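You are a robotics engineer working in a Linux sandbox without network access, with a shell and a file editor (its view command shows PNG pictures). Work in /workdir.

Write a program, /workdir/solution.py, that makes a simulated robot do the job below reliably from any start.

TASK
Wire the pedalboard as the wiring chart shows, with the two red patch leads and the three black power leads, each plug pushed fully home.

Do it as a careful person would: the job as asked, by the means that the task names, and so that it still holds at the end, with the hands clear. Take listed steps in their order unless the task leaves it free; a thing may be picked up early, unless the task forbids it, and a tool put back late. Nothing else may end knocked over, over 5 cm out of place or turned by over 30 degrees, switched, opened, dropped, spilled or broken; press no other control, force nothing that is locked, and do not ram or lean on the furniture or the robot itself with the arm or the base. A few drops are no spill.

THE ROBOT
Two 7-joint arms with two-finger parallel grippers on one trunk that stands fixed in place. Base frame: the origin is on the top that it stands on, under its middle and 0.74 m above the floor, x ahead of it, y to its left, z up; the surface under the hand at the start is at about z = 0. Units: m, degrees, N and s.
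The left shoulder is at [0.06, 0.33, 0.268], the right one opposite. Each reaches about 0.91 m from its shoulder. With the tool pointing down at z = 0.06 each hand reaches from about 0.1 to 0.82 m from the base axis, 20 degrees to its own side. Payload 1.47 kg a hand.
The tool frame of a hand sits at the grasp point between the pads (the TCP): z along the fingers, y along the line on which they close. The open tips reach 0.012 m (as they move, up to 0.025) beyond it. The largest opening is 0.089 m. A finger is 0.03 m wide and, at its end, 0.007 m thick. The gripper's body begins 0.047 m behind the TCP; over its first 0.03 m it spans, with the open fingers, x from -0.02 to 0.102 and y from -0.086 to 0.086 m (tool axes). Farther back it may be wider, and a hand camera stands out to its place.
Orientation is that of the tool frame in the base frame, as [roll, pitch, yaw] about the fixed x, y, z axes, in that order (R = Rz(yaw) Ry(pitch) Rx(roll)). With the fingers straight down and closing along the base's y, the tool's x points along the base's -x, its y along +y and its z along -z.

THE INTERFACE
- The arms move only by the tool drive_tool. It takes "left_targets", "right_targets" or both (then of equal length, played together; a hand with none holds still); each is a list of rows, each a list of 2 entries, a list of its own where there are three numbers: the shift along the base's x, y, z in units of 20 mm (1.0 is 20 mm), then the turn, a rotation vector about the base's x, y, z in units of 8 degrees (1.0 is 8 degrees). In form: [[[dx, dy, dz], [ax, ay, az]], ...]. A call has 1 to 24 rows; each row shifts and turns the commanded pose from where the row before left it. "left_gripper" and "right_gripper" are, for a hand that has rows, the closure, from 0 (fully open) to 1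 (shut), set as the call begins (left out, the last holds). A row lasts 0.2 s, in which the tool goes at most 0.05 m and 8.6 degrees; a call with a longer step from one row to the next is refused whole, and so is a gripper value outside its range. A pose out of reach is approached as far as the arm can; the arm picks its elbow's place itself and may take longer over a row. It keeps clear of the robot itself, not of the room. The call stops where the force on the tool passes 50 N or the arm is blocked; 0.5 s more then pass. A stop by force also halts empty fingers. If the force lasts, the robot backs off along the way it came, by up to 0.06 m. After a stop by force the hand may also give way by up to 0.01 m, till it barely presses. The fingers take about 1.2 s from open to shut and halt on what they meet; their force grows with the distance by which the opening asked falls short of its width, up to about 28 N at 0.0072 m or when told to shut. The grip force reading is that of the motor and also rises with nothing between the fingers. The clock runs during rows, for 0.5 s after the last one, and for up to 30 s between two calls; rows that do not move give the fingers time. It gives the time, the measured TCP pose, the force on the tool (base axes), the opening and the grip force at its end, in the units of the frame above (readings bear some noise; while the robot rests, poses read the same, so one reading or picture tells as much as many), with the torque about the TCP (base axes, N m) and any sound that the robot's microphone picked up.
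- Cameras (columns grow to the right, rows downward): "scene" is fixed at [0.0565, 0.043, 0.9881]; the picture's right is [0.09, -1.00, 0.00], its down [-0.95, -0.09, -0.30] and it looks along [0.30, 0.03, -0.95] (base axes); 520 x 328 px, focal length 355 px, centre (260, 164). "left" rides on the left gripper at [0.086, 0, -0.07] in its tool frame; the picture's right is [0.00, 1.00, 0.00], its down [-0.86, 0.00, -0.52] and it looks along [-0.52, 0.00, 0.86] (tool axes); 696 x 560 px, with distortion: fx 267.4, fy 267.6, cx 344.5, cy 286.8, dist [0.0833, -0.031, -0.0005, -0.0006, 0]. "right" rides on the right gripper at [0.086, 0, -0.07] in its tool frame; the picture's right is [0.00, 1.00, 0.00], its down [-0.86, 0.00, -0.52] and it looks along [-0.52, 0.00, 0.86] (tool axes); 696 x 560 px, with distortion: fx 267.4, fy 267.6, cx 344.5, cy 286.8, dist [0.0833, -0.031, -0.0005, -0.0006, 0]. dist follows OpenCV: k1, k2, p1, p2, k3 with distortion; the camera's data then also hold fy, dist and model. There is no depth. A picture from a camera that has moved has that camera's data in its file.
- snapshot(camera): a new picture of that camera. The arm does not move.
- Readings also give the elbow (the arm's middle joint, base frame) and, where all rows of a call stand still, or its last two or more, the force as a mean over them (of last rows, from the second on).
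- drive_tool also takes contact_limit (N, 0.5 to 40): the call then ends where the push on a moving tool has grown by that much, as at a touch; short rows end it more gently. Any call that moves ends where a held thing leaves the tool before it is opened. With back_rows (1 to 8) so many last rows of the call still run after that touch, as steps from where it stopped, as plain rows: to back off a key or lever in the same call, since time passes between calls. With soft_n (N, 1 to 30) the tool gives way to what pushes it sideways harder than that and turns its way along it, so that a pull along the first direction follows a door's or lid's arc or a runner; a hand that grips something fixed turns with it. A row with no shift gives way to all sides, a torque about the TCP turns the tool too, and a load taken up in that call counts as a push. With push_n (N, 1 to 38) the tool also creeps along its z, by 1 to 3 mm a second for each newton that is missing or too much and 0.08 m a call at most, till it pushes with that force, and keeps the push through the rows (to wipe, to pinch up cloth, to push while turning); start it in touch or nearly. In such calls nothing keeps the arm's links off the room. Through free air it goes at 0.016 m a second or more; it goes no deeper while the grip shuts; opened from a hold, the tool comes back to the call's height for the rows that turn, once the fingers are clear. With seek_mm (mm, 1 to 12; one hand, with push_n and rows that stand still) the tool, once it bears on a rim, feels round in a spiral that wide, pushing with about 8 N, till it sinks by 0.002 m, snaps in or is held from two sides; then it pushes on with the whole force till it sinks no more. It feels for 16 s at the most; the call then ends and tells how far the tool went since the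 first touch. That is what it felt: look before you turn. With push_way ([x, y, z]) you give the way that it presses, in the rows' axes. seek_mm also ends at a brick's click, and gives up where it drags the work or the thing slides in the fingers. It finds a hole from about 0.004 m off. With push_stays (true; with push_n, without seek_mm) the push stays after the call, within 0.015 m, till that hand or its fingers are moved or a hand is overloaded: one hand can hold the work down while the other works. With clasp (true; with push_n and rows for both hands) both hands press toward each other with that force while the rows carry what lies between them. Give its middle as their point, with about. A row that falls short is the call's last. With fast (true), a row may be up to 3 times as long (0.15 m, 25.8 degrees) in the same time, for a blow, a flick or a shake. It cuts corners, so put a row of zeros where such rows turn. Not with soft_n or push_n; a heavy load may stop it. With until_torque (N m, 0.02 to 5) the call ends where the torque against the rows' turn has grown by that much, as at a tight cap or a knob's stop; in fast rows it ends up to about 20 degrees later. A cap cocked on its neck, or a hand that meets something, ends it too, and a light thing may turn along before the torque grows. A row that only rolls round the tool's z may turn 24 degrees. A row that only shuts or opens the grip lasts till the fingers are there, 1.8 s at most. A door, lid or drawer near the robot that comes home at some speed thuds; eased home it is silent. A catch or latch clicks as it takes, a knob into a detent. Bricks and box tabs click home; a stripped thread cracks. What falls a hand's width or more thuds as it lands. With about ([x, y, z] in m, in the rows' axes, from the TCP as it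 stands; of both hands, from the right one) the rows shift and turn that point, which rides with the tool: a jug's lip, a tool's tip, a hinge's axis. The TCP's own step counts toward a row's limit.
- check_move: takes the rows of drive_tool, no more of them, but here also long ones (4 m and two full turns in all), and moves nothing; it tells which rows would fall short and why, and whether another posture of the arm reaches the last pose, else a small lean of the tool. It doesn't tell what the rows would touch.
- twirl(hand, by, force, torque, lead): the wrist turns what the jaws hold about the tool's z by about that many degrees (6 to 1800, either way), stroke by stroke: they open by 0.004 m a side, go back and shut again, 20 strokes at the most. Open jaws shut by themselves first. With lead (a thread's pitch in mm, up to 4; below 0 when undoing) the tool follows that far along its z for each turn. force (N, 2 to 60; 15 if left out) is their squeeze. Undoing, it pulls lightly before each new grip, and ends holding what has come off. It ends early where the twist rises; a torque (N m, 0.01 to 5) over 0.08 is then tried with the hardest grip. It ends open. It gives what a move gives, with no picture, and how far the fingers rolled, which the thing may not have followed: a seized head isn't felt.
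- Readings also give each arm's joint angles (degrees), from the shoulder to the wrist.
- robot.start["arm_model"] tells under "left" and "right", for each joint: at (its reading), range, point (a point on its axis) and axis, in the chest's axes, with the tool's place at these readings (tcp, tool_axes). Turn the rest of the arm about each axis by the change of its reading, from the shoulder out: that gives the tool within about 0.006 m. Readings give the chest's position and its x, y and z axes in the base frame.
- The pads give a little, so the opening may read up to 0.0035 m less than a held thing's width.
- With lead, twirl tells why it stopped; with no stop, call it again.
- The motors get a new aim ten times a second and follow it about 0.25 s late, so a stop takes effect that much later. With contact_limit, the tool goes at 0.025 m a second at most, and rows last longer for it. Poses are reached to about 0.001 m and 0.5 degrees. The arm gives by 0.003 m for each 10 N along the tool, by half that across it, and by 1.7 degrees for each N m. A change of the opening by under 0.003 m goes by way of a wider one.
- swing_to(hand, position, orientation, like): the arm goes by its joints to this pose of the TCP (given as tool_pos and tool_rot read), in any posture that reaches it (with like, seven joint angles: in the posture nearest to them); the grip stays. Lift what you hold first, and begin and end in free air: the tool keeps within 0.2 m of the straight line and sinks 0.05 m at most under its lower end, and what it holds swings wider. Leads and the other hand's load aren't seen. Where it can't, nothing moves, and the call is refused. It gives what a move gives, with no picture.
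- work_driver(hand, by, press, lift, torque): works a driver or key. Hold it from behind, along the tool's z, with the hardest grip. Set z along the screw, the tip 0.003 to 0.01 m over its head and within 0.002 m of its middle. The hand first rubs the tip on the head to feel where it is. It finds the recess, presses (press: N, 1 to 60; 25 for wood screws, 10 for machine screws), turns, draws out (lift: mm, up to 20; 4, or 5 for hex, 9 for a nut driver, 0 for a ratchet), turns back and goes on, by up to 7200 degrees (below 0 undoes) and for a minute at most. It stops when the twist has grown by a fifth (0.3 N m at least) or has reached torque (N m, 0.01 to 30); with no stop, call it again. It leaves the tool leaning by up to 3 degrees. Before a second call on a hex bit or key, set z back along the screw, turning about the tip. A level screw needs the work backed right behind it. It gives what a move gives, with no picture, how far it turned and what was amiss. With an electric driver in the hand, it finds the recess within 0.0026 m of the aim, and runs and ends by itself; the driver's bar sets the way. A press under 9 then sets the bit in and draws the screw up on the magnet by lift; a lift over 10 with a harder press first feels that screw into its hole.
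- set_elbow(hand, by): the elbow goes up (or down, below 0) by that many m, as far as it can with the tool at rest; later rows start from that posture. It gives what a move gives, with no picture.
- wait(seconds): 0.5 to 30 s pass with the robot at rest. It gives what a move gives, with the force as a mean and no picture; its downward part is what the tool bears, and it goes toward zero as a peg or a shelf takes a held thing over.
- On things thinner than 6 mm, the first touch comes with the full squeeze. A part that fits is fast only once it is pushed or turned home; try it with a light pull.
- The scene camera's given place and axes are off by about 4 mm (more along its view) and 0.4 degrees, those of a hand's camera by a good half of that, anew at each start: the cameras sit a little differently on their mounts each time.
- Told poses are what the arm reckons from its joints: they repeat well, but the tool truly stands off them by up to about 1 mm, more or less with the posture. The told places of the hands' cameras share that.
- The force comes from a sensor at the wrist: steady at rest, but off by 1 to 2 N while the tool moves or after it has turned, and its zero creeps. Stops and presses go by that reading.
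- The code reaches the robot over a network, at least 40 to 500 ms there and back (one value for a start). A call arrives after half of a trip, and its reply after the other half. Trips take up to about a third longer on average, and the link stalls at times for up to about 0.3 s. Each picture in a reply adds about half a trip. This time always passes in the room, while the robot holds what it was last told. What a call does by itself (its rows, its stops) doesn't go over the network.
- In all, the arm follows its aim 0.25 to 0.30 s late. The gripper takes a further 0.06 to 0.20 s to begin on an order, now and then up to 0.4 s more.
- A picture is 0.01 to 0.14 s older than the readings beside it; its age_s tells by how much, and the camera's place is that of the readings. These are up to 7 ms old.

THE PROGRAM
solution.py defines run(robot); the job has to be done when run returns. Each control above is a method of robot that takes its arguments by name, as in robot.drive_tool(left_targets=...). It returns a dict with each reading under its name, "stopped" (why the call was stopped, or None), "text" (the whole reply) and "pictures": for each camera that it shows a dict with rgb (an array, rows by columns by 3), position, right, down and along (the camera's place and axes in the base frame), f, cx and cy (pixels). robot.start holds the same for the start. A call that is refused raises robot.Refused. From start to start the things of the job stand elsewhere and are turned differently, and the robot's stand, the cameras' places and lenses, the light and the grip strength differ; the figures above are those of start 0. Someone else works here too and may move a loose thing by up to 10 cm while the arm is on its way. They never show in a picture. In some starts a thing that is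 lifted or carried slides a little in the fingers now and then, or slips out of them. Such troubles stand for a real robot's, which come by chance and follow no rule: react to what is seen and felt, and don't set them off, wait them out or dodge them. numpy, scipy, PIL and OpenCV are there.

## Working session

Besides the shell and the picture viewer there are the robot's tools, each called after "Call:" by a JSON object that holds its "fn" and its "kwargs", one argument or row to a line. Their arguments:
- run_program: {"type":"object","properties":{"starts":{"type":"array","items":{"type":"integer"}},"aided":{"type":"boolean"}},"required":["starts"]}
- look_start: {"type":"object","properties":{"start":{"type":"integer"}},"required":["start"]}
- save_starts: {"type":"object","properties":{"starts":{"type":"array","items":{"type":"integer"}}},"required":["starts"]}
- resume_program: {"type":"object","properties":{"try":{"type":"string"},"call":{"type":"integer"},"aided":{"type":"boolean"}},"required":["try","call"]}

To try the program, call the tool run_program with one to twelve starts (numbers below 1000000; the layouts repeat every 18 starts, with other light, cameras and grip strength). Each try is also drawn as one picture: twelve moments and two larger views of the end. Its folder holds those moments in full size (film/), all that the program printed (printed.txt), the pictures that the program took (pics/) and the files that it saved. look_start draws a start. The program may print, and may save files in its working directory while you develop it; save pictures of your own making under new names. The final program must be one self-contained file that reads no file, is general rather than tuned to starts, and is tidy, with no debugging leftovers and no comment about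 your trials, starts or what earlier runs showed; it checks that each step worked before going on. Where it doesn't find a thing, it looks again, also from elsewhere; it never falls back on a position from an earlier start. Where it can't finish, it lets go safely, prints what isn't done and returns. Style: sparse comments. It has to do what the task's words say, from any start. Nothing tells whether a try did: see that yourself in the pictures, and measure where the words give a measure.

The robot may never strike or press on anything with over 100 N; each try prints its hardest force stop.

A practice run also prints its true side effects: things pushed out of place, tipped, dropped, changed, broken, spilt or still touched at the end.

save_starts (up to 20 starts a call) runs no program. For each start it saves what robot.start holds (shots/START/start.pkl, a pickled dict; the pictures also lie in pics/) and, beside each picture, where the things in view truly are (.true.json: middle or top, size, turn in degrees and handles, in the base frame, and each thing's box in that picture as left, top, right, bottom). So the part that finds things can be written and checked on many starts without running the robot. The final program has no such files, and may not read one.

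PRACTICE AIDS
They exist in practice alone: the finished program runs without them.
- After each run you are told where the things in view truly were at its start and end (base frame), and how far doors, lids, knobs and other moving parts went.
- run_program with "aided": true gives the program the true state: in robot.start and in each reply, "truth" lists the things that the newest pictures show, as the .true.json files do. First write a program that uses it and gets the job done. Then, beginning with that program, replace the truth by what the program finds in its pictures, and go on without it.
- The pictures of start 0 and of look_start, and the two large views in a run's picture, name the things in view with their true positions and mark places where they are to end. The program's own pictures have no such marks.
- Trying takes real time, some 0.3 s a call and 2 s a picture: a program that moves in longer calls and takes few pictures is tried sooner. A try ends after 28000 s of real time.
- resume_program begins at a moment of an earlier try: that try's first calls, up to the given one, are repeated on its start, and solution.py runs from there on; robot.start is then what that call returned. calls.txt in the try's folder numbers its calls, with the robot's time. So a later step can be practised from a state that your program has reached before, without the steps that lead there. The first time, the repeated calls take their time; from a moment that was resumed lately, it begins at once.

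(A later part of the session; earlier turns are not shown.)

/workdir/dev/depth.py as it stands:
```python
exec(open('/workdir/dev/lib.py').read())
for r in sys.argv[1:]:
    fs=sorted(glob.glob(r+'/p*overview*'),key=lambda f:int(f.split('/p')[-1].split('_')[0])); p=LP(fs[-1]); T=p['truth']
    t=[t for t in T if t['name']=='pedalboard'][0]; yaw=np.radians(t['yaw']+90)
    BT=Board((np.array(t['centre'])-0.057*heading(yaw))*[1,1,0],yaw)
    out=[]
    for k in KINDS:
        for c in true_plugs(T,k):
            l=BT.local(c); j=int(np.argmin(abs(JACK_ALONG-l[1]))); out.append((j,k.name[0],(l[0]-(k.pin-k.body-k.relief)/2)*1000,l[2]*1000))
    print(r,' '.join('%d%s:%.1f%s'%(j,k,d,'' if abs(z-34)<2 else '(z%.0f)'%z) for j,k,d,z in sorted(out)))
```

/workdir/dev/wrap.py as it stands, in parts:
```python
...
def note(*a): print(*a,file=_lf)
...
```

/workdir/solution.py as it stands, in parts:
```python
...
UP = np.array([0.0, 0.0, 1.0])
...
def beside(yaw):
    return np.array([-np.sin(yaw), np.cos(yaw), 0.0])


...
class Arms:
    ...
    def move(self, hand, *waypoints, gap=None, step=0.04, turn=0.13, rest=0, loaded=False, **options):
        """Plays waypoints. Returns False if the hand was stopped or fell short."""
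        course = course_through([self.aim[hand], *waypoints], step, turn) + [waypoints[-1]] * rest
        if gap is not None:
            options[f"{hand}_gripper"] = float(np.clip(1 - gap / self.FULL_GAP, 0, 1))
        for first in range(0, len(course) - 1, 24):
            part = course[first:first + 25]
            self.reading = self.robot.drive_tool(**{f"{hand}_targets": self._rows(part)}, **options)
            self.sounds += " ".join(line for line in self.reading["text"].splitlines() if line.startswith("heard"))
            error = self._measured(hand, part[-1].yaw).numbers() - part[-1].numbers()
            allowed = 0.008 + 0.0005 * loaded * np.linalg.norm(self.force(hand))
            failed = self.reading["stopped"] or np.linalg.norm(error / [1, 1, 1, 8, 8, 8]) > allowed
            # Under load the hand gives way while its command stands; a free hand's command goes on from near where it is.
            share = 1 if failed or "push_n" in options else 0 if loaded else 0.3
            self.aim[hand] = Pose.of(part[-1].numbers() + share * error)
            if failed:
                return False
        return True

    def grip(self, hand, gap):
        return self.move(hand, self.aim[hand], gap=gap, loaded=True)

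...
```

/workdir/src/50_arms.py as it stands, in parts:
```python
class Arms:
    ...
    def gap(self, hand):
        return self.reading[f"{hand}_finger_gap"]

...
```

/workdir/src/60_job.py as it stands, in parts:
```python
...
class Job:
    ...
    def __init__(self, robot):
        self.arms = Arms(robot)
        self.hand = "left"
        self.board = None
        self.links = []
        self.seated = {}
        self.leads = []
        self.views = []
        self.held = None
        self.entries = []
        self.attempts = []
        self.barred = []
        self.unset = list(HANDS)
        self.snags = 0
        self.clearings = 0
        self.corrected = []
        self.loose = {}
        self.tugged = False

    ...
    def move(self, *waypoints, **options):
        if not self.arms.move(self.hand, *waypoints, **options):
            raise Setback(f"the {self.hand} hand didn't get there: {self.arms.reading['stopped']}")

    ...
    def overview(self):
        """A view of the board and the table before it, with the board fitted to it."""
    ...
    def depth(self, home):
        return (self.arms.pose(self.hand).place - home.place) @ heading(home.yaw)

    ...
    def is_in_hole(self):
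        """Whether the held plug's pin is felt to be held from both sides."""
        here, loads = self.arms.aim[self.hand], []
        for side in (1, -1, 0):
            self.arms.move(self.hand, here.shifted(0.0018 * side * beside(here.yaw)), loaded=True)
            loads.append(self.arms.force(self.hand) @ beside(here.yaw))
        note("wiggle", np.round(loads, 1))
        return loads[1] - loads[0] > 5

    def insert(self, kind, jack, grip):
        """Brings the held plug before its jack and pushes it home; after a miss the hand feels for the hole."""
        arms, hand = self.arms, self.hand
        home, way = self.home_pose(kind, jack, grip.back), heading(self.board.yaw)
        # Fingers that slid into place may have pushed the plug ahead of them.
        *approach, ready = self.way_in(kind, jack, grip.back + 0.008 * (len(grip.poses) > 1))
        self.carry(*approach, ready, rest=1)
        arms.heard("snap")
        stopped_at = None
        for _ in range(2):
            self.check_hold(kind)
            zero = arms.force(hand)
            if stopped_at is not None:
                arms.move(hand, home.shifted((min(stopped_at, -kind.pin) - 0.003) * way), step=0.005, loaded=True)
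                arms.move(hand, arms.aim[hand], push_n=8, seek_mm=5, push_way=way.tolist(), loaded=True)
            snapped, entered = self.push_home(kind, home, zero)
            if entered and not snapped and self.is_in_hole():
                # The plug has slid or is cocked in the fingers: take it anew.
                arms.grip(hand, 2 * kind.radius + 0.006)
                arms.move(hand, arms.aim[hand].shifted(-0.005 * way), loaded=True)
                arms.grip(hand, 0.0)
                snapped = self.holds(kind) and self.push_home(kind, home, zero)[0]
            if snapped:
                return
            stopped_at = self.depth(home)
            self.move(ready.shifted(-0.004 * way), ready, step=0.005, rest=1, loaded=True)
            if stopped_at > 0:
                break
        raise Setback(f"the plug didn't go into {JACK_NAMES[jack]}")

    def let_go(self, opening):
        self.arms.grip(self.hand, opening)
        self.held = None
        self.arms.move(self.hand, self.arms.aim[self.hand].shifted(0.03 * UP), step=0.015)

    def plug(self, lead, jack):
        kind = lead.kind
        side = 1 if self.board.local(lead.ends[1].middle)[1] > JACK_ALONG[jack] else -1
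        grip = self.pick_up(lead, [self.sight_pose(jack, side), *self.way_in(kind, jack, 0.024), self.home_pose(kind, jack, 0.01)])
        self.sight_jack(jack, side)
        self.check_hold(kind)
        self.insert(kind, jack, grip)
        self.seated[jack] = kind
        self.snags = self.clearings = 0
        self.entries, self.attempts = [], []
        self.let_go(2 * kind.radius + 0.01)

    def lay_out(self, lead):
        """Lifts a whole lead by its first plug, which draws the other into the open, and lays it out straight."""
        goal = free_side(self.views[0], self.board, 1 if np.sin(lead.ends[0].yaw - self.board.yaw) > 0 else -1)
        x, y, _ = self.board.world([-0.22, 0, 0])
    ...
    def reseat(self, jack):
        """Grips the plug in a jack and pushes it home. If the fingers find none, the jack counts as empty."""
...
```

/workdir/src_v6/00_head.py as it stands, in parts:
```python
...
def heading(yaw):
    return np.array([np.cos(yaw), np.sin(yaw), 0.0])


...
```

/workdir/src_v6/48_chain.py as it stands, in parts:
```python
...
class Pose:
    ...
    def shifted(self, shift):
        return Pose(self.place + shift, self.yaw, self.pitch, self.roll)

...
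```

```bash
cd /workdir && cp -r src src_v8b && python - <<'E'
import re
p='src/60_job.py'; s=open(p).read()
def sub(a,b):
    global s
    assert s.count(a)==1,(s.count(a),a)
    s=s.replace(a,b)
sub('''        """Whether the held plug's pin is felt to be held from both sides."""
        here, loads = self.arms.aim[self.hand], []
''','''        """Whether the held plug's pin, once it no longer bears on anything ahead, is felt to be held from both sides."""
        here, loads = self.arms.aim[self.hand], []
        here = here.shifted(-0.003 * heading(here.yaw))
''')
sub("return loads[1] - loads[0] > 5","return loads[1] - loads[0] > 3")
sub('''            self.move(ready.shifted(-0.004 * way), ready, step=0.005, rest=1, loaded=True)
            if stopped_at > 0:
                break
''','''            withdrawn = arms.move(hand, ready.shifted(-0.004 * way), ready, step=0.005, rest=1, loaded=True, contact_limit=8)
            note("WITHDRAWN", withdrawn, round(1000 * stopped_at, 1), round(1000 * self.depth(home), 1))
            if arms.gap(hand) < 0.006 or (not withdrawn and self.depth(home) > -kind.pin):
                # The jack seems to have kept the plug; a look from above will tell how far it is in.
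                self.in_doubt = True
                return
            if stopped_at > 0 or not withdrawn:
                break
''')
s=s.replace('self.tugged','self.in_doubt')
open(p,'w').write(s)
E
grep -n "in_doubt" src/*.py; grep -n "def standing_out" -A45 src/*.py | cut -c1-190; grep -n "def shoulder" -B1 -A32 src/*.py | cut -c1-190; grep -n "HOME_LENGTH\b.*=" src/*.py | head -3
```

```text
src/60_job.py:32:        self.in_doubt = False
src/60_job.py:44:            self.in_doubt = True
src/60_job.py:419:                self.in_doubt = True
src/60_job.py:477:        self.in_doubt = not self.arms.move(self.hand, *(pose.turned(turn) for pose in way), step=0.005, contact_limit=5, loaded=True)
src/60_job.py:571:                self.in_doubt |= self.arms.heard("pop")
src/60_job.py:572:                if self.open_links() and not (self.in_doubt and self.seated):
src/60_job.py:573:                    self.in_doubt, pushed = False, []
src/60_job.py:582:                    self.in_doubt = False
src/40_leads.py:160:def standing_out(view, board, seated):
src/40_leads.py-161-    """How far each plug that is seen stands out of its jack. Plugs that are home end on one line."""
src/40_leads.py-162-    near = [jack for jack in seated if abs(JACK_ALONG[jack] - board.local(view.place)[1]) < 0.2]
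src/40_leads.py-163-    found = {jack: place[0] for jack in near if (place := shoulder(view, board, jack, seated[jack]))}
src/40_leads.py-164-    lengths, alongs = np.array(list(found.values())), JACK_ALONG[list(found)]
src/40_leads.py-165-    lines = [HOME_LENGTH + offset + slope * alongs for offset in np.linspace(-0.004, 0.004, 33) for slope in np.linspace(-0.03, 0.03, 25)]
src/40_leads.py-166-    line = min(lines, key=lambda line: (abs(np.clip(lengths - line, -0.003, 0.0012)) + 0.1 * abs(line - HOME_LENGTH)).sum())
src/40_leads.py-167-    return dict(zip(found, lengths - line))
src/40_leads.py-142-
src/40_leads.py:143:def shoulder(view, board, jack, kind):
src/40_leads.py-144-    """Where the body of the plug in this jack ends: how far before the face, and how far to the left. None if there is no plug."""
src/40_leads.py-145-    way, step = heading(board.yaw), 0.0005
src/40_leads.py-146-    across = np.cross(way, board.jack(jack) - view.place)
src/40_leads.py-147-    across /= np.linalg.norm(across)
src/40_leads.py-148-    lengths, drifts = np.arange(0.008, 0.072, step), np.arange(-0.009, 0.0091, step)
src/40_leads.py-149-    sides = drifts[:, None] + np.array([-1, 0, 1]) * (kind.radius - 0.0011)
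src/40_leads.py-150-    layers = view.at(view.layers, board.jack(jack) - lengths[:, None, None, None] * way + sides[..., None] * across)
src/40_leads.py-151-    filled = np.minimum(layers[..., kind.layer] + 0.5 * layers[..., 1 - kind.layer], 1)
src/40_leads.py-152-    body, flanks = filled.min(axis=-1), filled[..., ::2].mean(axis=-1)
src/40_leads.py-153-    ends = np.arange(28, round((kind.pin + 0.024) / step))
src/40_leads.py-154-    marks = np.array([0.6 * body[end - 24:end].mean(axis=0) + 0.4 * flanks[end - 5:end].mean(axis=0) - flanks[end:end + 6].mean(axis=0)
src/40_leads.py-155-                      for end in ends])
src/40_leads.py-156-    end, drift = np.unravel_index(np.argmax(marks), marks.shape)
src/40_leads.py-157-    return (lengths[ends[end]], drifts[drift] / (across @ beside(board.yaw))) if marks.max() > 0.25 else None
src/40_leads.py-158-
src/40_leads.py-159-
src/40_leads.py-160-def standing_out(view, board, seated):
src/40_leads.py-161-    """How far each plug that is seen stands out of its jack. Plugs that are home end on one line."""
src/40_leads.py-162-    near = [jack for jack in seated if abs(JACK_ALONG[jack] - board.local(view.place)[1]) < 0.2]
src/40_leads.py-163-    found = {jack: place[0] for jack in near if (place := shoulder(view, board, jack, seated[jack]))}
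src/40_leads.py-164-    lengths, alongs = np.array(list(found.values())), JACK_ALONG[list(found)]
src/40_leads.py-165-    lines = [HOME_LENGTH + offset + slope * alongs for offset in np.linspace(-0.004, 0.004, 33) for slope in np.linspace(-0.03, 0.03, 25)]
src/40_leads.py-166-    line = min(lines, key=lambda line: (abs(np.clip(lengths - line, -0.003, 0.0012)) + 0.1 * abs(line - HOME_LENGTH)).sum())
src/40_leads.py-167-    return dict(zip(found, lengths - line))
src/40_leads.py:1:HOME_LENGTH, HOME_WITHIN = 0.028, 0.002
```

```bash
cd /workdir && python - <<'E'
p='src/60_job.py'; s=open(p).read()
def sub(a,b):
    global s
    assert s.count(a)==1,(s.count(a),a)
    s=s.replace(a,b)
sub('''        """Brings the held plug before its jack and pushes it home; after a miss the hand feels for the hole."""
''','''        """Brings the held plug before its jack and pushes it home; after a miss the hand feels for the hole.

        Returns whether it snapped in. If it didn't, the jack seems to have kept it all the same."""
''')
sub('''            if snapped:
                return
            stopped_at''','''            if snapped:
                return True
            stopped_at''')
sub('''                # The jack seems to have kept the plug; a look from above will tell how far it is in.
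                self.in_doubt = True
                return
''','''                return False
''')
sub('''        self.insert(kind, jack, grip)
        self.seated[jack] = kind
''','''        self.in_doubt = not self.insert(kind, jack, grip)
        self.seated[jack] = kind
''')
sub('''        self.entries, self.attempts = [], []
        self.let_go(2 * kind.radius + 0.01)
''','''        self.entries, self.attempts = [], []
        self.let_go(2 * kind.radius + 0.01)
        if self.in_doubt:
            self.views = [self.overview()]
            self.reseat(jack)
''')
open(p,'w').write(s)
E
sed -n 385,450p src/60_job.py
cat > dev/sab3.py <<'E'


_cd,_hp,_ph,_pl=Job.come_down,Job.home_pose,Job.push_home,Job.plug
_PLAN=[(0.013,0,0),(0,0,0.003),(0.013,0,0),(0,0.003,0),(0.012,0,0),(0,0,-0.003),(0.007,0,0),(-0.008,0,0.0035),(0.014,0,0),(-0.008,0.0035,0)]
_now=[(0,0,0)]; _done=set()
def _plug(self,lead,jack):
    _now[0]=(0,0,0) if jack in _done else _PLAN[len(self.seated)]
    note('SAB',lead.kind.name,_now[0])
    try: _pl(self,lead,jack)
    except OutOfReach: raise
    except Setback: _done.add(jack); raise
    finally: _now[0]=(0,0,0)
    _done.add(jack)
def _come_down(self,grip): return _cd(self,replace(grip,poses=[p.shifted(_now[0][0]*heading(p.yaw)) for p in grip.poses]))
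def _home(self,*a):
    p=_hp(self,*a); return p.shifted(_now[0][1]*beside(p.yaw)+_now[0][2]*UP)
def _push(self,*a):
    r=_ph(self,*a); note('RESULT',r)
    if not r[0] and not r[1] and _sys._getframe(1).f_code.co_name=='insert': self.is_in_hole()
    return r
_rs=Job.reseat
def _reseat(self,jack):
    _now[0]=(0,0,0); return _rs(self,jack)
Job.come_down,Job.home_pose,Job.push_home,Job.plug,Job.reseat=_come_down,_home,_push,_plug,_reseat
E
sh dev/build.sh && cat dev/sab3.py >> solution.py && python -m py_compile solution.py && echo ok
```

```text
            self.arms.move(self.hand, here.shifted(0.0018 * side * beside(here.yaw)), loaded=True)
            loads.append(self.arms.force(self.hand) @ beside(here.yaw))
        note("wiggle", np.round(loads, 1))
        return loads[1] - loads[0] > 3

    def insert(self, kind, jack, grip):
        """Brings the held plug before its jack and pushes it home; after a miss the hand feels for the hole.

        Returns whether it snapped in. If it didn't, the jack seems to have kept it all the same."""
        arms, hand = self.arms, self.hand
        home, way = self.home_pose(kind, jack, grip.back), heading(self.board.yaw)
        # Fingers that slid into place may have pushed the plug ahead of them.
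        *approach, ready = self.way_in(kind, jack, grip.back + 0.008 * (len(grip.poses) > 1))
        self.carry(*approach, ready, rest=1)
        arms.heard("snap")
        stopped_at = None
        for _ in range(2):
            self.check_hold(kind)
            zero = arms.force(hand)
            if stopped_at is not None:
                arms.move(hand, home.shifted((min(stopped_at, -kind.pin) - 0.003) * way), step=0.005, loaded=True)
                arms.move(hand, arms.aim[hand], push_n=8, seek_mm=5, push_way=way.tolist(), loaded=True)
            snapped, entered = self.push_home(kind, home, zero)
            if entered and not snapped and self.is_in_hole():
                # The plug has slid or is cocked in the fingers: take it anew.
                arms.grip(hand, 2 * kind.radius + 0.006)
                arms.move(hand, arms.aim[hand].shifted(-0.005 * way), loaded=True)
                arms.grip(hand, 0.0)
                snapped = self.holds(kind) and self.push_home(kind, home, zero)[0]
            if snapped:
                return True
            stopped_at = self.depth(home)
            withdrawn = arms.move(hand, ready.shifted(-0.004 * way), ready, step=0.005, rest=1, loaded=True, contact_limit=8)
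            note("WITHDRAWN", withdrawn, round(1000 * stopped_at, 1), round(1000 * self.depth(home), 1))
            if arms.gap(hand) < 0.006 or (not withdrawn and self.depth(home) > -kind.pin):
                return False
            if stopped_at > 0 or not withdrawn:
                break
        raise Setback(f"the plug didn't go into {JACK_NAMES[jack]}")

    def let_go(self, opening):
        self.arms.grip(self.hand, opening)
        self.held = None
        self.arms.move(self.hand, self.arms.aim[self.hand].shifted(0.03 * UP), step=0.015)

    def plug(self, lead, jack):
        kind = lead.kind
        side = 1 if self.board.local(lead.ends[1].middle)[1] > JACK_ALONG[jack] else -1
        grip = self.pick_up(lead, [self.sight_pose(jack, side), *self.way_in(kind, jack, 0.024), self.home_pose(kind, jack, 0.01)])
        self.sight_jack(jack, side)
        self.check_hold(kind)
        self.in_doubt = not self.insert(kind, jack, grip)
        self.seated[jack] = kind
        self.snags = self.clearings = 0
        self.entries, self.attempts = [], []
        self.let_go(2 * kind.radius + 0.01)
        if self.in_doubt:
            self.views = [self.overview()]
            self.reseat(jack)

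    def lay_out(self, lead):
        """Lifts a whole lead by its first plug, which draws the other into the open, and lays it out straight."""
        goal = free_side(self.views[0], self.board, 1 if np.sin(lead.ends[0].yaw - self.board.yaw) > 0 else -1)
        x, y, _ = self.board.world([-0.22, 0, 0])
        onward = [Pose(np.array([max(x, 0.21), np.clip(y, -0.08, 0.08), lead.kind.cable + 0.05]), goal.yaw), goal.shifted(0.03 * UP)]
        note("lay out", np.round(self.board.local(lead.ends[0].middle)[:2] * 1000), "to", np.round(self.board.local(goal.place)[:2] * 1000), self.under_board(lead).sum())
ok
```

Call:
{"fn": "run_program", "kwargs": {
  "starts": [126,20,27,34],
  "aided": true
}}

```text
start 126: the program ran to its end; ended at 1134 s after 641 calls; force stops 0; side effects: none; picture: runs/028_start126/film.png
truly, at the start (base frame, m): red patch lead middle [0.338, 0.01, 0.003]; patch plug middle [0.338, 0.252, 0.007], turned 7.0 degrees; patch plug middle [0.338, -0.232, 0.007], turned 174.0 degrees; red patch lead middle [0.24, 0.107, 0.003]; patch plug middle [0.21, 0.347, 0.007], turned 17.0 degrees; patch plug middle [0.268, -0.133, 0.007], turned 172.0 degrees; black power lead middle [0.367, 0.033, 0.002]; power plug middle [0.369, 0.22, 0.005], turned 179.0 degrees; power plug middle [0.365, -0.154, 0.005], turned 0.0 degrees; black power lead middle [0.297, -0.014, 0.002]; power plug middle [0.292, 0.173, 0.005], turned -179.0 degrees; power plug middle [0.303, -0.201, 0.005], turned 2.0 degrees; black power lead middle [0.196, -0.007, 0.002]; power plug middle [0.165, 0.177, 0.005], turned -171.0 degrees; power plug middle [0.23, -0.191, 0.005], turned 11.0 degrees; pedalboard middle [0.487, 0.014, 0.039], turned -96.0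 degrees
truly, at the end (base frame, m): red patch lead middle [0.336, 0.018, 0.015]; patch plug middle [0.451, 0.151, 0.034], turned -90.0 degrees; patch plug middle [0.444, -0.127, 0.034], turned -95.0 degrees; red patch lead middle [0.339, -0.042, 0.018]; patch plug middle [0.449, 0.102, 0.034], turned 83.0 degrees; patch plug middle [0.442, -0.193, 0.034], turned 93.0 degrees; black power lead middle [0.342, -0.001, 0.017]; power plug middle [0.438, 0.069, 0.034], turned 78.0 degrees; power plug middle [0.435, -0.078, 0.034], turned 91.0 degrees; black power lead middle [0.336, -0.104, 0.019]; power plug middle [0.435, -0.044, 0.034], turned -94.0 degrees; power plug middle [0.432, -0.159, 0.034], turned 141.0 degrees; black power lead middle [0.349, 0.086, 0.022]; power plug middle [0.441, 0.184, 0.034], turned -90.0 degrees; power plug middle [0.436, -0.012, 0.034], turned 92.0 degrees
Trying again: the plug didn't go into SUPPLY 18 V
Trying again: the plug didn't go into ECHO DC
Trying again: the right hand didn't get there: stopped in row 7 (right hand): the force on the tool changed by as much as was asked; the commanded pose now lies on the row's line, as far along as the tool got
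Trying again: the plug didn't go into SUPPLY 9 V

start 20: the program ran to its end; ended at 963 s after 623 calls; force stops 0; side effects: none; picture: runs/028_start20/film.png
truly, at the start (base frame, m): red patch lead middle [0.33, 0.001, 0.004]; patch plug middle [0.343, 0.243, 0.007], turned 177.0 degrees; patch plug middle [0.318, -0.24, 0.007], turned -3.0 degrees; red patch lead middle [0.255, -0.013, 0.003]; patch plug middle [0.265, 0.229, 0.007], turned 8.0 degrees; patch plug middle [0.243, -0.254, 0.007], turned 163.0 degrees; black power lead middle [0.382, -0.06, 0.002]; power plug middle [0.402, 0.126, 0.005], turned 173.0 degrees; power plug middle [0.361, -0.245, 0.005], turned -6.0 degrees; black power lead middle [0.34, 0.062, 0.002]; power plug middle [0.376, 0.244, 0.005], turned -7.0 degrees; power plug middle [0.289, -0.117, 0.005], turned 167.0 degrees; black power lead middle [0.222, -0.039, 0.002]; power plug middle [0.241, 0.147, 0.005], turned 174.0 degrees; power plug middle [0.206, -0.225, 0.005], turned -5.0 degrees; wiring chart middle [0.669, 0.022, 0.191], turned -91.0 degrees
truly, at the end (base frame, m): red patch lead middle [0.353, 0.013, 0.015]; patch plug middle [0.457, 0.138, 0.034], turned 89.0 degrees; patch plug middle [0.455, -0.14, 0.034], turned 92.0 degrees; red patch lead middle [0.349, -0.056, 0.017]; patch plug middle [0.457, 0.089, 0.034], turned -87.0 degrees; patch plug middle [0.455, -0.206, 0.034], turned -91.0 degrees; black power lead middle [0.353, -0.02, 0.017]; power plug middle [0.447, 0.056, 0.034], turned 89.0 degrees; power plug middle [0.445, -0.091, 0.034], turned 91.0 degrees; black power lead middle [0.361, 0.062, 0.018]; power plug middle [0.447, 0.171, 0.034], turned -90.0 degrees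; power plug middle [0.446, -0.025, 0.034], turned -91.0 degrees; black power lead middle [0.348, -0.117, 0.018]; power plug middle [0.446, -0.058, 0.034], turned 92.0 degrees; power plug middle [0.445, -0.173, 0.034], turned -100.0 degrees
Trying again: the plug didn't go into ECHO DC
Trying again: the plug didn't go into SUPPLY 18 V
Trying again: the plug didn't go into TUNER DC
Trying again: a finger came down on something
Trying again: the plug didn't go into SUPPLY 12 V

start 27: the program ran to its end; ended at 866 s after 533 calls; force stops 0; side effects: none; picture: runs/028_start27/film.png
truly, at the start (base frame, m): red patch lead middle [0.361, -0.048, 0.003]; patch plug middle [0.336, 0.193, 0.007], turned -7.0 degrees; patch plug middle [0.385, -0.288, 0.007], turned -175.0 degrees; red patch lead middle [0.284, -0.018, 0.003]; patch plug middle [0.272, 0.224, 0.007], turned 18.0 degrees; patch plug middle [0.294, -0.26, 0.007], turned 160.0 degrees; black power lead middle [0.389, 0.052, 0.002]; power plug middle [0.391, 0.238, 0.005], turned 179.0 degrees; power plug middle [0.387, -0.135, 0.005], turned 0.0 degrees; black power lead middle [0.333, 0.086, 0.002]; power plug middle [0.36, 0.27, 0.005], turned 171.0 degrees; power plug middle [0.306, -0.099, 0.005], turned -8.0 degrees; black power lead middle [0.23, -0.08, 0.002]; power plug middle [0.219, 0.106, 0.005], turned -177.0 degrees; power plug middle [0.245, -0.266, 0.005], turned 4.0 degrees; wiring chart middle [0.661, 0.029, 0.191], turned -90.0 degrees
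truly, at the end (base frame, m): red patch lead middle [0.34, 0.042, 0.016]; patch plug middle [0.446, 0.191, 0.034], turned -89.0 degrees; patch plug middle [0.448, -0.087, 0.034], turned 93.0 degrees; red patch lead middle [0.341, -0.006, 0.017]; patch plug middle [0.446, 0.142, 0.034], turned -88.0 degrees; patch plug middle [0.449, -0.153, 0.034], turned 93.0 degrees; black power lead middle [0.348, 0.052, 0.017]; power plug middle [0.436, 0.109, 0.034], turned -90.0 degrees; power plug middle [0.437, -0.038, 0.034], turned -92.0 degrees; black power lead middle [0.356, 0.112, 0.02]; power plug middle [0.435, 0.223, 0.034], turned -88.0 degrees; power plug middle [0.437, 0.028, 0.034], turned 92.0 degrees; black power lead middle [0.34, -0.065, 0.018]; power plug middle [0.437, -0.006, 0.034], turned 90.0 degrees; power plug middle [0.438, -0.12, 0.034], turned -97.0 degrees
Trying again: a finger came down on something
Trying again: the plug didn't go into SUPPLY 12 V
Trying again: the right hand didn't get there: stopped in row 13 (right hand): the force on the tool changed by as much as was asked; the commanded pose now lies on the row's line, as far along as the tool got

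start 34: the program ran to its end; ended at 1075 s after 565 calls; force stops 0; side effects: none; picture: runs/028_start34/film.png
truly, at the start (base frame, m): red patch lead middle [0.335, -0.004, 0.003]; patch plug middle [0.334, 0.238, 0.007], turned 9.0 degrees; patch plug middle [0.335, -0.246, 0.007], turned 172.0 degrees; red patch lead middle [0.256, 0.056, 0.003]; patch plug middle [0.246, 0.296, 0.007], turned -2.0 degrees; patch plug middle [0.268, -0.185, 0.007], turned -179.0 degrees; black power lead middle [0.375, 0.001, 0.002]; power plug middle [0.38, 0.187, 0.005], turned 173.0 degrees; power plug middle [0.371, -0.186, 0.005], turned -1.0 degrees; black power lead middle [0.305, 0.028, 0.003]; power plug middle [0.366, 0.199, 0.006], turned 161.0 degrees; power plug middle [0.301, -0.157, 0.005], turned 5.0 degrees; black power lead middle [0.257, 0.125, 0.002]; power plug middle [0.292, 0.306, 0.005], turned 173.0 degrees; power plug middle [0.243, -0.055, 0.005], turned 14.0 degrees; pedalboard middle [0.48, 0.001, 0.039], turned -88.0 degrees
truly, at the end (base frame, m): red patch lead middle [0.32, -0.006, 0.015]; patch plug middle [0.423, 0.136, 0.034], turned -85.0 degrees; patch plug middle [0.439, -0.141, 0.034], turned -87.0 degrees; red patch lead middle [0.327, -0.066, 0.019]; patch plug middle [0.426, 0.087, 0.034], turned -86.0 degrees; patch plug middle [0.443, -0.207, 0.034], turned -88.0 degrees; black power lead middle [0.327, -0.025, 0.017]; power plug middle [0.418, 0.054, 0.034], turned -86.0 degrees; power plug middle [0.426, -0.093, 0.034], turned -87.0 degrees; black power lead middle [0.328, 0.061, 0.019]; power plug middle [0.411, 0.168, 0.034], turned -85.0 degrees; power plug middle [0.422, -0.027, 0.034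], turned -88.0 degrees; black power lead middle [0.33, -0.125, 0.02]; power plug middle [0.424, -0.06, 0.034], turned -87.0 degrees; power plug middle [0.431, -0.174, 0.034], turned -87.0 degrees
Trying again: a finger came down on something
Trying again: the plug didn't go into SUPPLY 9 V
Trying again: the plug didn't go into SUPPLY 12 V
```

```bash
cd /workdir; python dev/depth.py runs/028_start* 2>&1 | tail -20; for r in runs/028_start*; do echo == $r; grep -E "^(SAB|RESULT|wiggle|SETBACK|WITHDRAWN|reseat|stands)" $r/log.txt | cut -c1-110 | sed 's/np\.//g' | tr '\n' ';' | sed 's/;SAB/\nSAB/g'; echo; done
```

```text
runs/028_start126 1b:-0.0 2r:2.6 3r:1.4 4b:-1.0 6b:-1.6 7b:-2.0 8b:-1.4 9r:0.4 10b:-3.0 11r:-0.4
runs/028_start20 1b:-0.0 2r:2.0 3r:2.0 4b:-0.0 6b:-1.0 7b:-1.0 8b:-2.0 9r:-0.0 10b:-2.0 11r:-0.0
runs/028_start27 1b:-0.0 2r:2.4 3r:1.6 4b:-1.0 6b:-1.4 7b:-2.0 8b:-2.6 9r:-0.4 10b:-3.0 11r:-0.6
runs/028_start34 1b:-2.1 2r:0.2 3r:0.6 4b:-1.1 6b:-1.4 7b:-1.1 8b:-0.8 9r:1.6 10b:-0.1 11r:2.2
== runs/028_start126
SAB black (0.013, 0, 0);RESULT (False, True_);wiggle [0.  0.2 0. ];WITHDRAWN True 5.4 -24.8;SETBACK the plug didn't go into SUPPLY 18 V
SAB black (0.013, 0, 0);RESULT (False, False_);wiggle [-0.1  0.4  0.2];WITHDRAWN True 3.9 -16.3;SETBACK the plug didn't go into ECHO DC
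SAB red (0.013, 0, 0);RESULT (False, True_);wiggle [-4.9  0.3 -1.4];RESULT (False, False_);wiggle [-1.2  3.7  0.1];WITHDRAWN False 11.2 4.9;reseat 9 12.0 2.0;RESULT (True, True_);stands {};stands {9: 0.0}
SAB red (0, 0, 0.003);RESULT (True, True_)
SAB black (0, 0, 0);SETBACK the right hand didn't get there: stopped in row 7 (right hand): the force on the tool changed by as mu
SAB black (0, 0, 0);RESULT (True, True_)
SAB black (0, 0, 0);RESULT (True, True_)
SAB red (0.012, 0, 0);RESULT (False, True_);wiggle [-4.3  1.  -2.9];RESULT (False, True_);WITHDRAWN False 12.7 7.4;reseat 11 3.5 1.0;RESULT (True, True_);stands {2: 0.1, 8: 0.0, 4: -0.1};stands {9: 0.0, 8: 0.0, 4: -0.5, 11: 0.0}
SAB red (0, 0, -0.003);RESULT (False, False_);wiggle [-0.1 -0.2  0.3];WITHDRAWN True -29.9 -34.9;RESULT (True, True_)
SAB black (0.007, 0, 0);RESULT (False, True_);wiggle [-3.2  1.7 -0.9];RESULT (True, True_)
SAB black (-0.008, 0, 0.0035);RESULT (True, False_)
SAB black (0.014, 0, 0);RESULT (False, False_);wiggle [-0.5  0.3  0.4];WITHDRAWN True 3.6 -18.0;SETBACK the plug didn't go into SUPPLY 9 V
SAB black (0, 0, 0);RESULT (True, True_)
SAB black (-0.008, 0.0035, 0)
SAB black (-0.008, 0.0035, 0)
SAB black (-0.008, 0.0035, 0);RESULT (True, False_);stands {2: 0.0, 8: 0.0, 4: 0.0, 3: 0.0, 7: 0.0, 6: 0.0, 1: -0.5};stands {9: 0.0, 8: 0.0, 4: -0.5, 11: 0.5, 3: 0.0, 10: 0.0, 7: 0.0, 6: 0.0};
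== runs/028_start20
SAB black (0.013, 0, 0);RESULT (False, False_);wiggle [0.2 0.5 0.3];WITHDRAWN True 4.4 -24.1;SETBACK the plug didn't go into ECHO DC
SAB black (0.013, 0, 0);RESULT (False, True_);wiggle [ 0.1 -0.1  0.2];WITHDRAWN True 7.9 -17.0;SETBACK the plug didn't go into SUPPLY 18 V
SAB black (0.013, 0, 0);RESULT (False, True_);wiggle [-0.3  0.3  0.3];WITHDRAWN True 11.5 -16.7;SETBACK the plug didn't go into TUNER DC
SAB red (0.013, 0, 0);RESULT (False, True_);wiggle [-4.4  2.3 -0.9];RESULT (False, True_);WITHDRAWN False 11.4 10.2;reseat 2 5.0 -0.5;RESULT (True, True_);stands {2: 0.0};stands {}
SAB red (0, 0, 0.003);RESULT (True, True_)
SAB black (0.013, 0, 0);SETBACK a finger came down on something
SAB black (0, 0, 0);RESULT (True, True_)
SAB black (0, 0, 0);RESULT (True, True_)
SAB black (0, 0, 0);RESULT (True, True_)
SAB black (0, 0, 0);RESULT (True, True_)
SAB red (0.007, 0, 0);RESULT (False, True_);wiggle [-6.  -0.4 -1.9];RESULT (True, True_)
SAB red (-0.008, 0, 0.0035)
SAB red (-0.008, 0, 0.0035);RESULT (True, True_)
SAB black (0.014, 0, 0);RESULT (False, False_);wiggle [-0.7  0.9 -0.9];WITHDRAWN True 5.5 -17.8;SETBACK the plug didn't go into SUPPLY 12 V
SAB black (0, 0, 0);RESULT (True, True_)
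SAB black (-0.008, 0.0035, 0)
SAB black (-0.008, 0.0035, 0);RESULT (True, True_);stands {2: 0.1, 6: 0.2, 1: -0.3, 4: -0.1, 8: 0.0, 3: -0.0, 7: 0.1};stands {9: 0.6, 6: 0.1, 4: 0.0, 8: -0.2, 3: 0.2, 11: 0.2, 7: -0.0, 10: -0.1};
== runs/028_start27
SAB black (0.013, 0, 0);SETBACK a finger came down on something
SAB black (0, 0, 0);RESULT (True, True_)
SAB black (0, 0, 0.003);RESULT (True, True_)
SAB black (0.013, 0, 0);RESULT (False, False_);wiggle [-0.9 -0.8 -0.4];WITHDRAWN True 5.0 -17.5;SETBACK the plug didn't go into SUPPLY 12 V
SAB red (0.013, 0, 0);RESULT (False, True_);wiggle [-2.7  2.6 -0.6];RESULT (False, True_);WITHDRAWN False 11.6 10.3;reseat 9 7.0 1.0;RESULT (True, True_);stands {8: 0.0, 4: 0.0};stands {8: 0.0, 4: 0.0, 9: 0.5}
SAB red (0, 0.003, 0);RESULT (True, True_)
SAB black (0.012, 0, 0);SETBACK the right hand didn't get there: stopped in row 13 (right hand): the force on the tool changed by as m
SAB black (0, 0, 0);RESULT (True, True_)
SAB black (0, 0, -0.003);RESULT (True, True_)
SAB red (0.007, 0, 0);RESULT (False, True_);wiggle [-3.5  2.6  0.3];RESULT (True, True_)
SAB red (-0.008, 0, 0.0035);RESULT (True, True_)
SAB black (0.014, 0, 0)
SAB black (0, 0, 0);RESULT (True, True_)
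SAB black (-0.008, 0.0035, 0)
SAB black (-0.008, 0.0035, 0);RESULT (False, False_);wiggle [-0.2 -0.3  0.2];WITHDRAWN True -17.7 -16.9;RESULT (True, True_);stands {8: 0.3, 4: 0.1, 2: -0.2, 6: -0.1, 1: -0.1, 3: 0.2, 7: -0.1};stands {8: -0.2, 4: 0.0, 9: 0.1, 6: 0.1, 11: 0.2, 3: 0.2, 7: -0.0, 10: -0.1};
== runs/028_start34
SAB black (0.013, 0, 0);SETBACK a finger came down on something
SAB black (0, 0, 0);RESULT (True, True_)
SAB black (0, 0, 0.003);RESULT (True, True_)
SAB red (0.013, 0, 0);RESULT (False, True_);wiggle [-2.1  3.3 -0.1];RESULT (False, True_);WITHDRAWN False 11.8 10.7;reseat 2 4.0 -0.5;RESULT (True, True_);stands {4: 0.0, 8: 0.0, 2: 0.0};stands {4: 0.0, 8: 0.0}
SAB red (0, 0.003, 0);RESULT (True, True_)
SAB black (0.012, 0, 0);RESULT (False, False_);wiggle [-0.3  0.4 -0. ];WITHDRAWN True 3.2 -17.2;SETBACK the plug didn't go into SUPPLY 9 V
SAB black (0, 0, 0);RESULT (True, True_)
SAB black (0, 0, -0.003);RESULT (False, False_);wiggle [ 0.8  0.1 -0. ];WITHDRAWN True -9.3 -18.3;RESULT (True, False_)
SAB red (0.007, 0, 0)
SAB red (0.007, 0, 0);RESULT (False, True_);wiggle [-4.   2.9 -1. ];RESULT (False, True_);WITHDRAWN False 11.1 3.6;reseat 11 1.0 2.0;RESULT (True, False_);stands {4: 0.5, 8: 0.0, 2: 0.0, 6: 0.5, 1: 0.0};stands {4: 0.1, 8: 0.3, 9: 0.2, 6: -0.1, 11: -0.0}
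SAB red (-0.008, 0, 0.0035);RESULT (True, True_)
SAB black (0.014, 0, 0);RESULT (False, False_);wiggle [-7.7 -2.3 -4. ];WITHDRAWN True 6.1 -18.2;SETBACK the plug didn't go into SUPPLY 12 V
SAB black (0, 0, 0);RESULT (True, True_)
SAB black (-0.008, 0.0035, 0);RESULT (True, True_);stands {4: 0.0, 8: 0.0, 2: 0.0, 6: 0.0, 1: 0.0, 3: 0.5, 7: 0.0};stands {4: 0.0, 8: 0.0, 9: 0.0, 6: 0.0, 11: 0.0, 3: 0.0, 7: 0.0, 10: 0.0};
```

```bash
cd /workdir && cat dev/judge.py && python dev/judge.py <<E
126: 451 151 34;444 -127 34;449 102 34;442 -193 34;438 69 34;435 -78 34;435 -44 34;432 -159 34;441 184 34;436 -12 34
20: 457 138 34;455 -140 34;457 89 34;455 -206 34;447 56 34;445 -91 34;447 171 34;446 -25 34;446 -58 34;445 -173 34
27: 446 191 34;448 -87 34;446 142 34;449 -153 34;436 109 34;437 -38 34;435 223 34;437 28 34;437 -6 34;438 -120 34
34: 423 136 34;439 -141 34;426 87 34;443 -207 34;418 54 34;426 -93 34;411 168 34;422 -27 34;424 -60 34;431 -174 34
E
```

```text
# stdin: lines "start: x y z; ..." ten plug middles in mm, lead by lead (red, red, black, black, black)
import sys,numpy as np
from scipy.optimize import least_squares
AL=np.array([(1.5-b)*115+(1-j)*33 for b in range(4) for j in range(3)])
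WANT={(2,9),(3,11),(1,6),(4,8),(7,10)}
for line in sys.stdin:
    if ':' not in line: continue
    name,rest=line.split(':'); P=np.array(rest.replace(';',' ').split(),float).reshape(10,3)
    order=np.argsort(-P[:,1]); J=np.zeros(10,int); J[order]=[1,2,3,4,6,7,8,9,10,11]
    X=np.array([-3.6]*4+[-14]*6)
    def res(c):
        d=P[:,:2]-c[:2]; h=np.array([np.cos(c[2]),np.sin(c[2])]); s=np.array([-h[1],h[0]])
        return np.r_[d@h-X,d@s-AL[J]]
    c=least_squares(res,[440,0,0],loss='soft_l1').x; r=res(c)
    links={tuple(sorted(map(int,J[k:k+2]))) for k in range(0,10,2)}
    red={tuple(sorted(map(int,J[k:k+2]))) for k in (0,2)}
    print(name,'wiring','ok' if links==WANT and red=={(2,9),(3,11)} else links,'yaw %.1f'%np.degrees(c[2]),'depth',' '.join('%d:%.1f'%(J[k],r[k]) for k in order),'| side max %.1f'%abs(r[10:]).max(),'z',P[:,2].min(),P[:,2].max())
126 wiring ok yaw -1.4 depth 1:-0.0 2:0.4 3:-0.4 4:-0.1 6:-0.1 7:-0.3 8:0.6 9:0.4 10:-0.4 11:0.0 | side max 1.1 z 34.0 34.0
20 wiring ok yaw -0.4 depth 1:-0.2 2:-0.3 3:0.0 4:0.6 6:0.2 7:0.4 8:-0.4 9:-0.5 10:0.2 11:-0.0 | side max 0.6 z 34.0 34.0
27 wiring ok yaw 0.5 depth 1:-0.1 2:0.3 3:-0.2 4:-0.0 6:0.3 7:-0.0 8:-0.3 9:-0.1 10:-0.0 11:0.3 | side max 1.4 z 34.0 34.0
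34 wiring ok yaw 3.3 depth 1:0.1 2:-0.2 3:-0.0 4:0.5 6:-0.2 7:-0.1 8:-0.0 9:-0.2 10:0.3 11:-0.0 | side max 1.3 z 34.0 34.0
```

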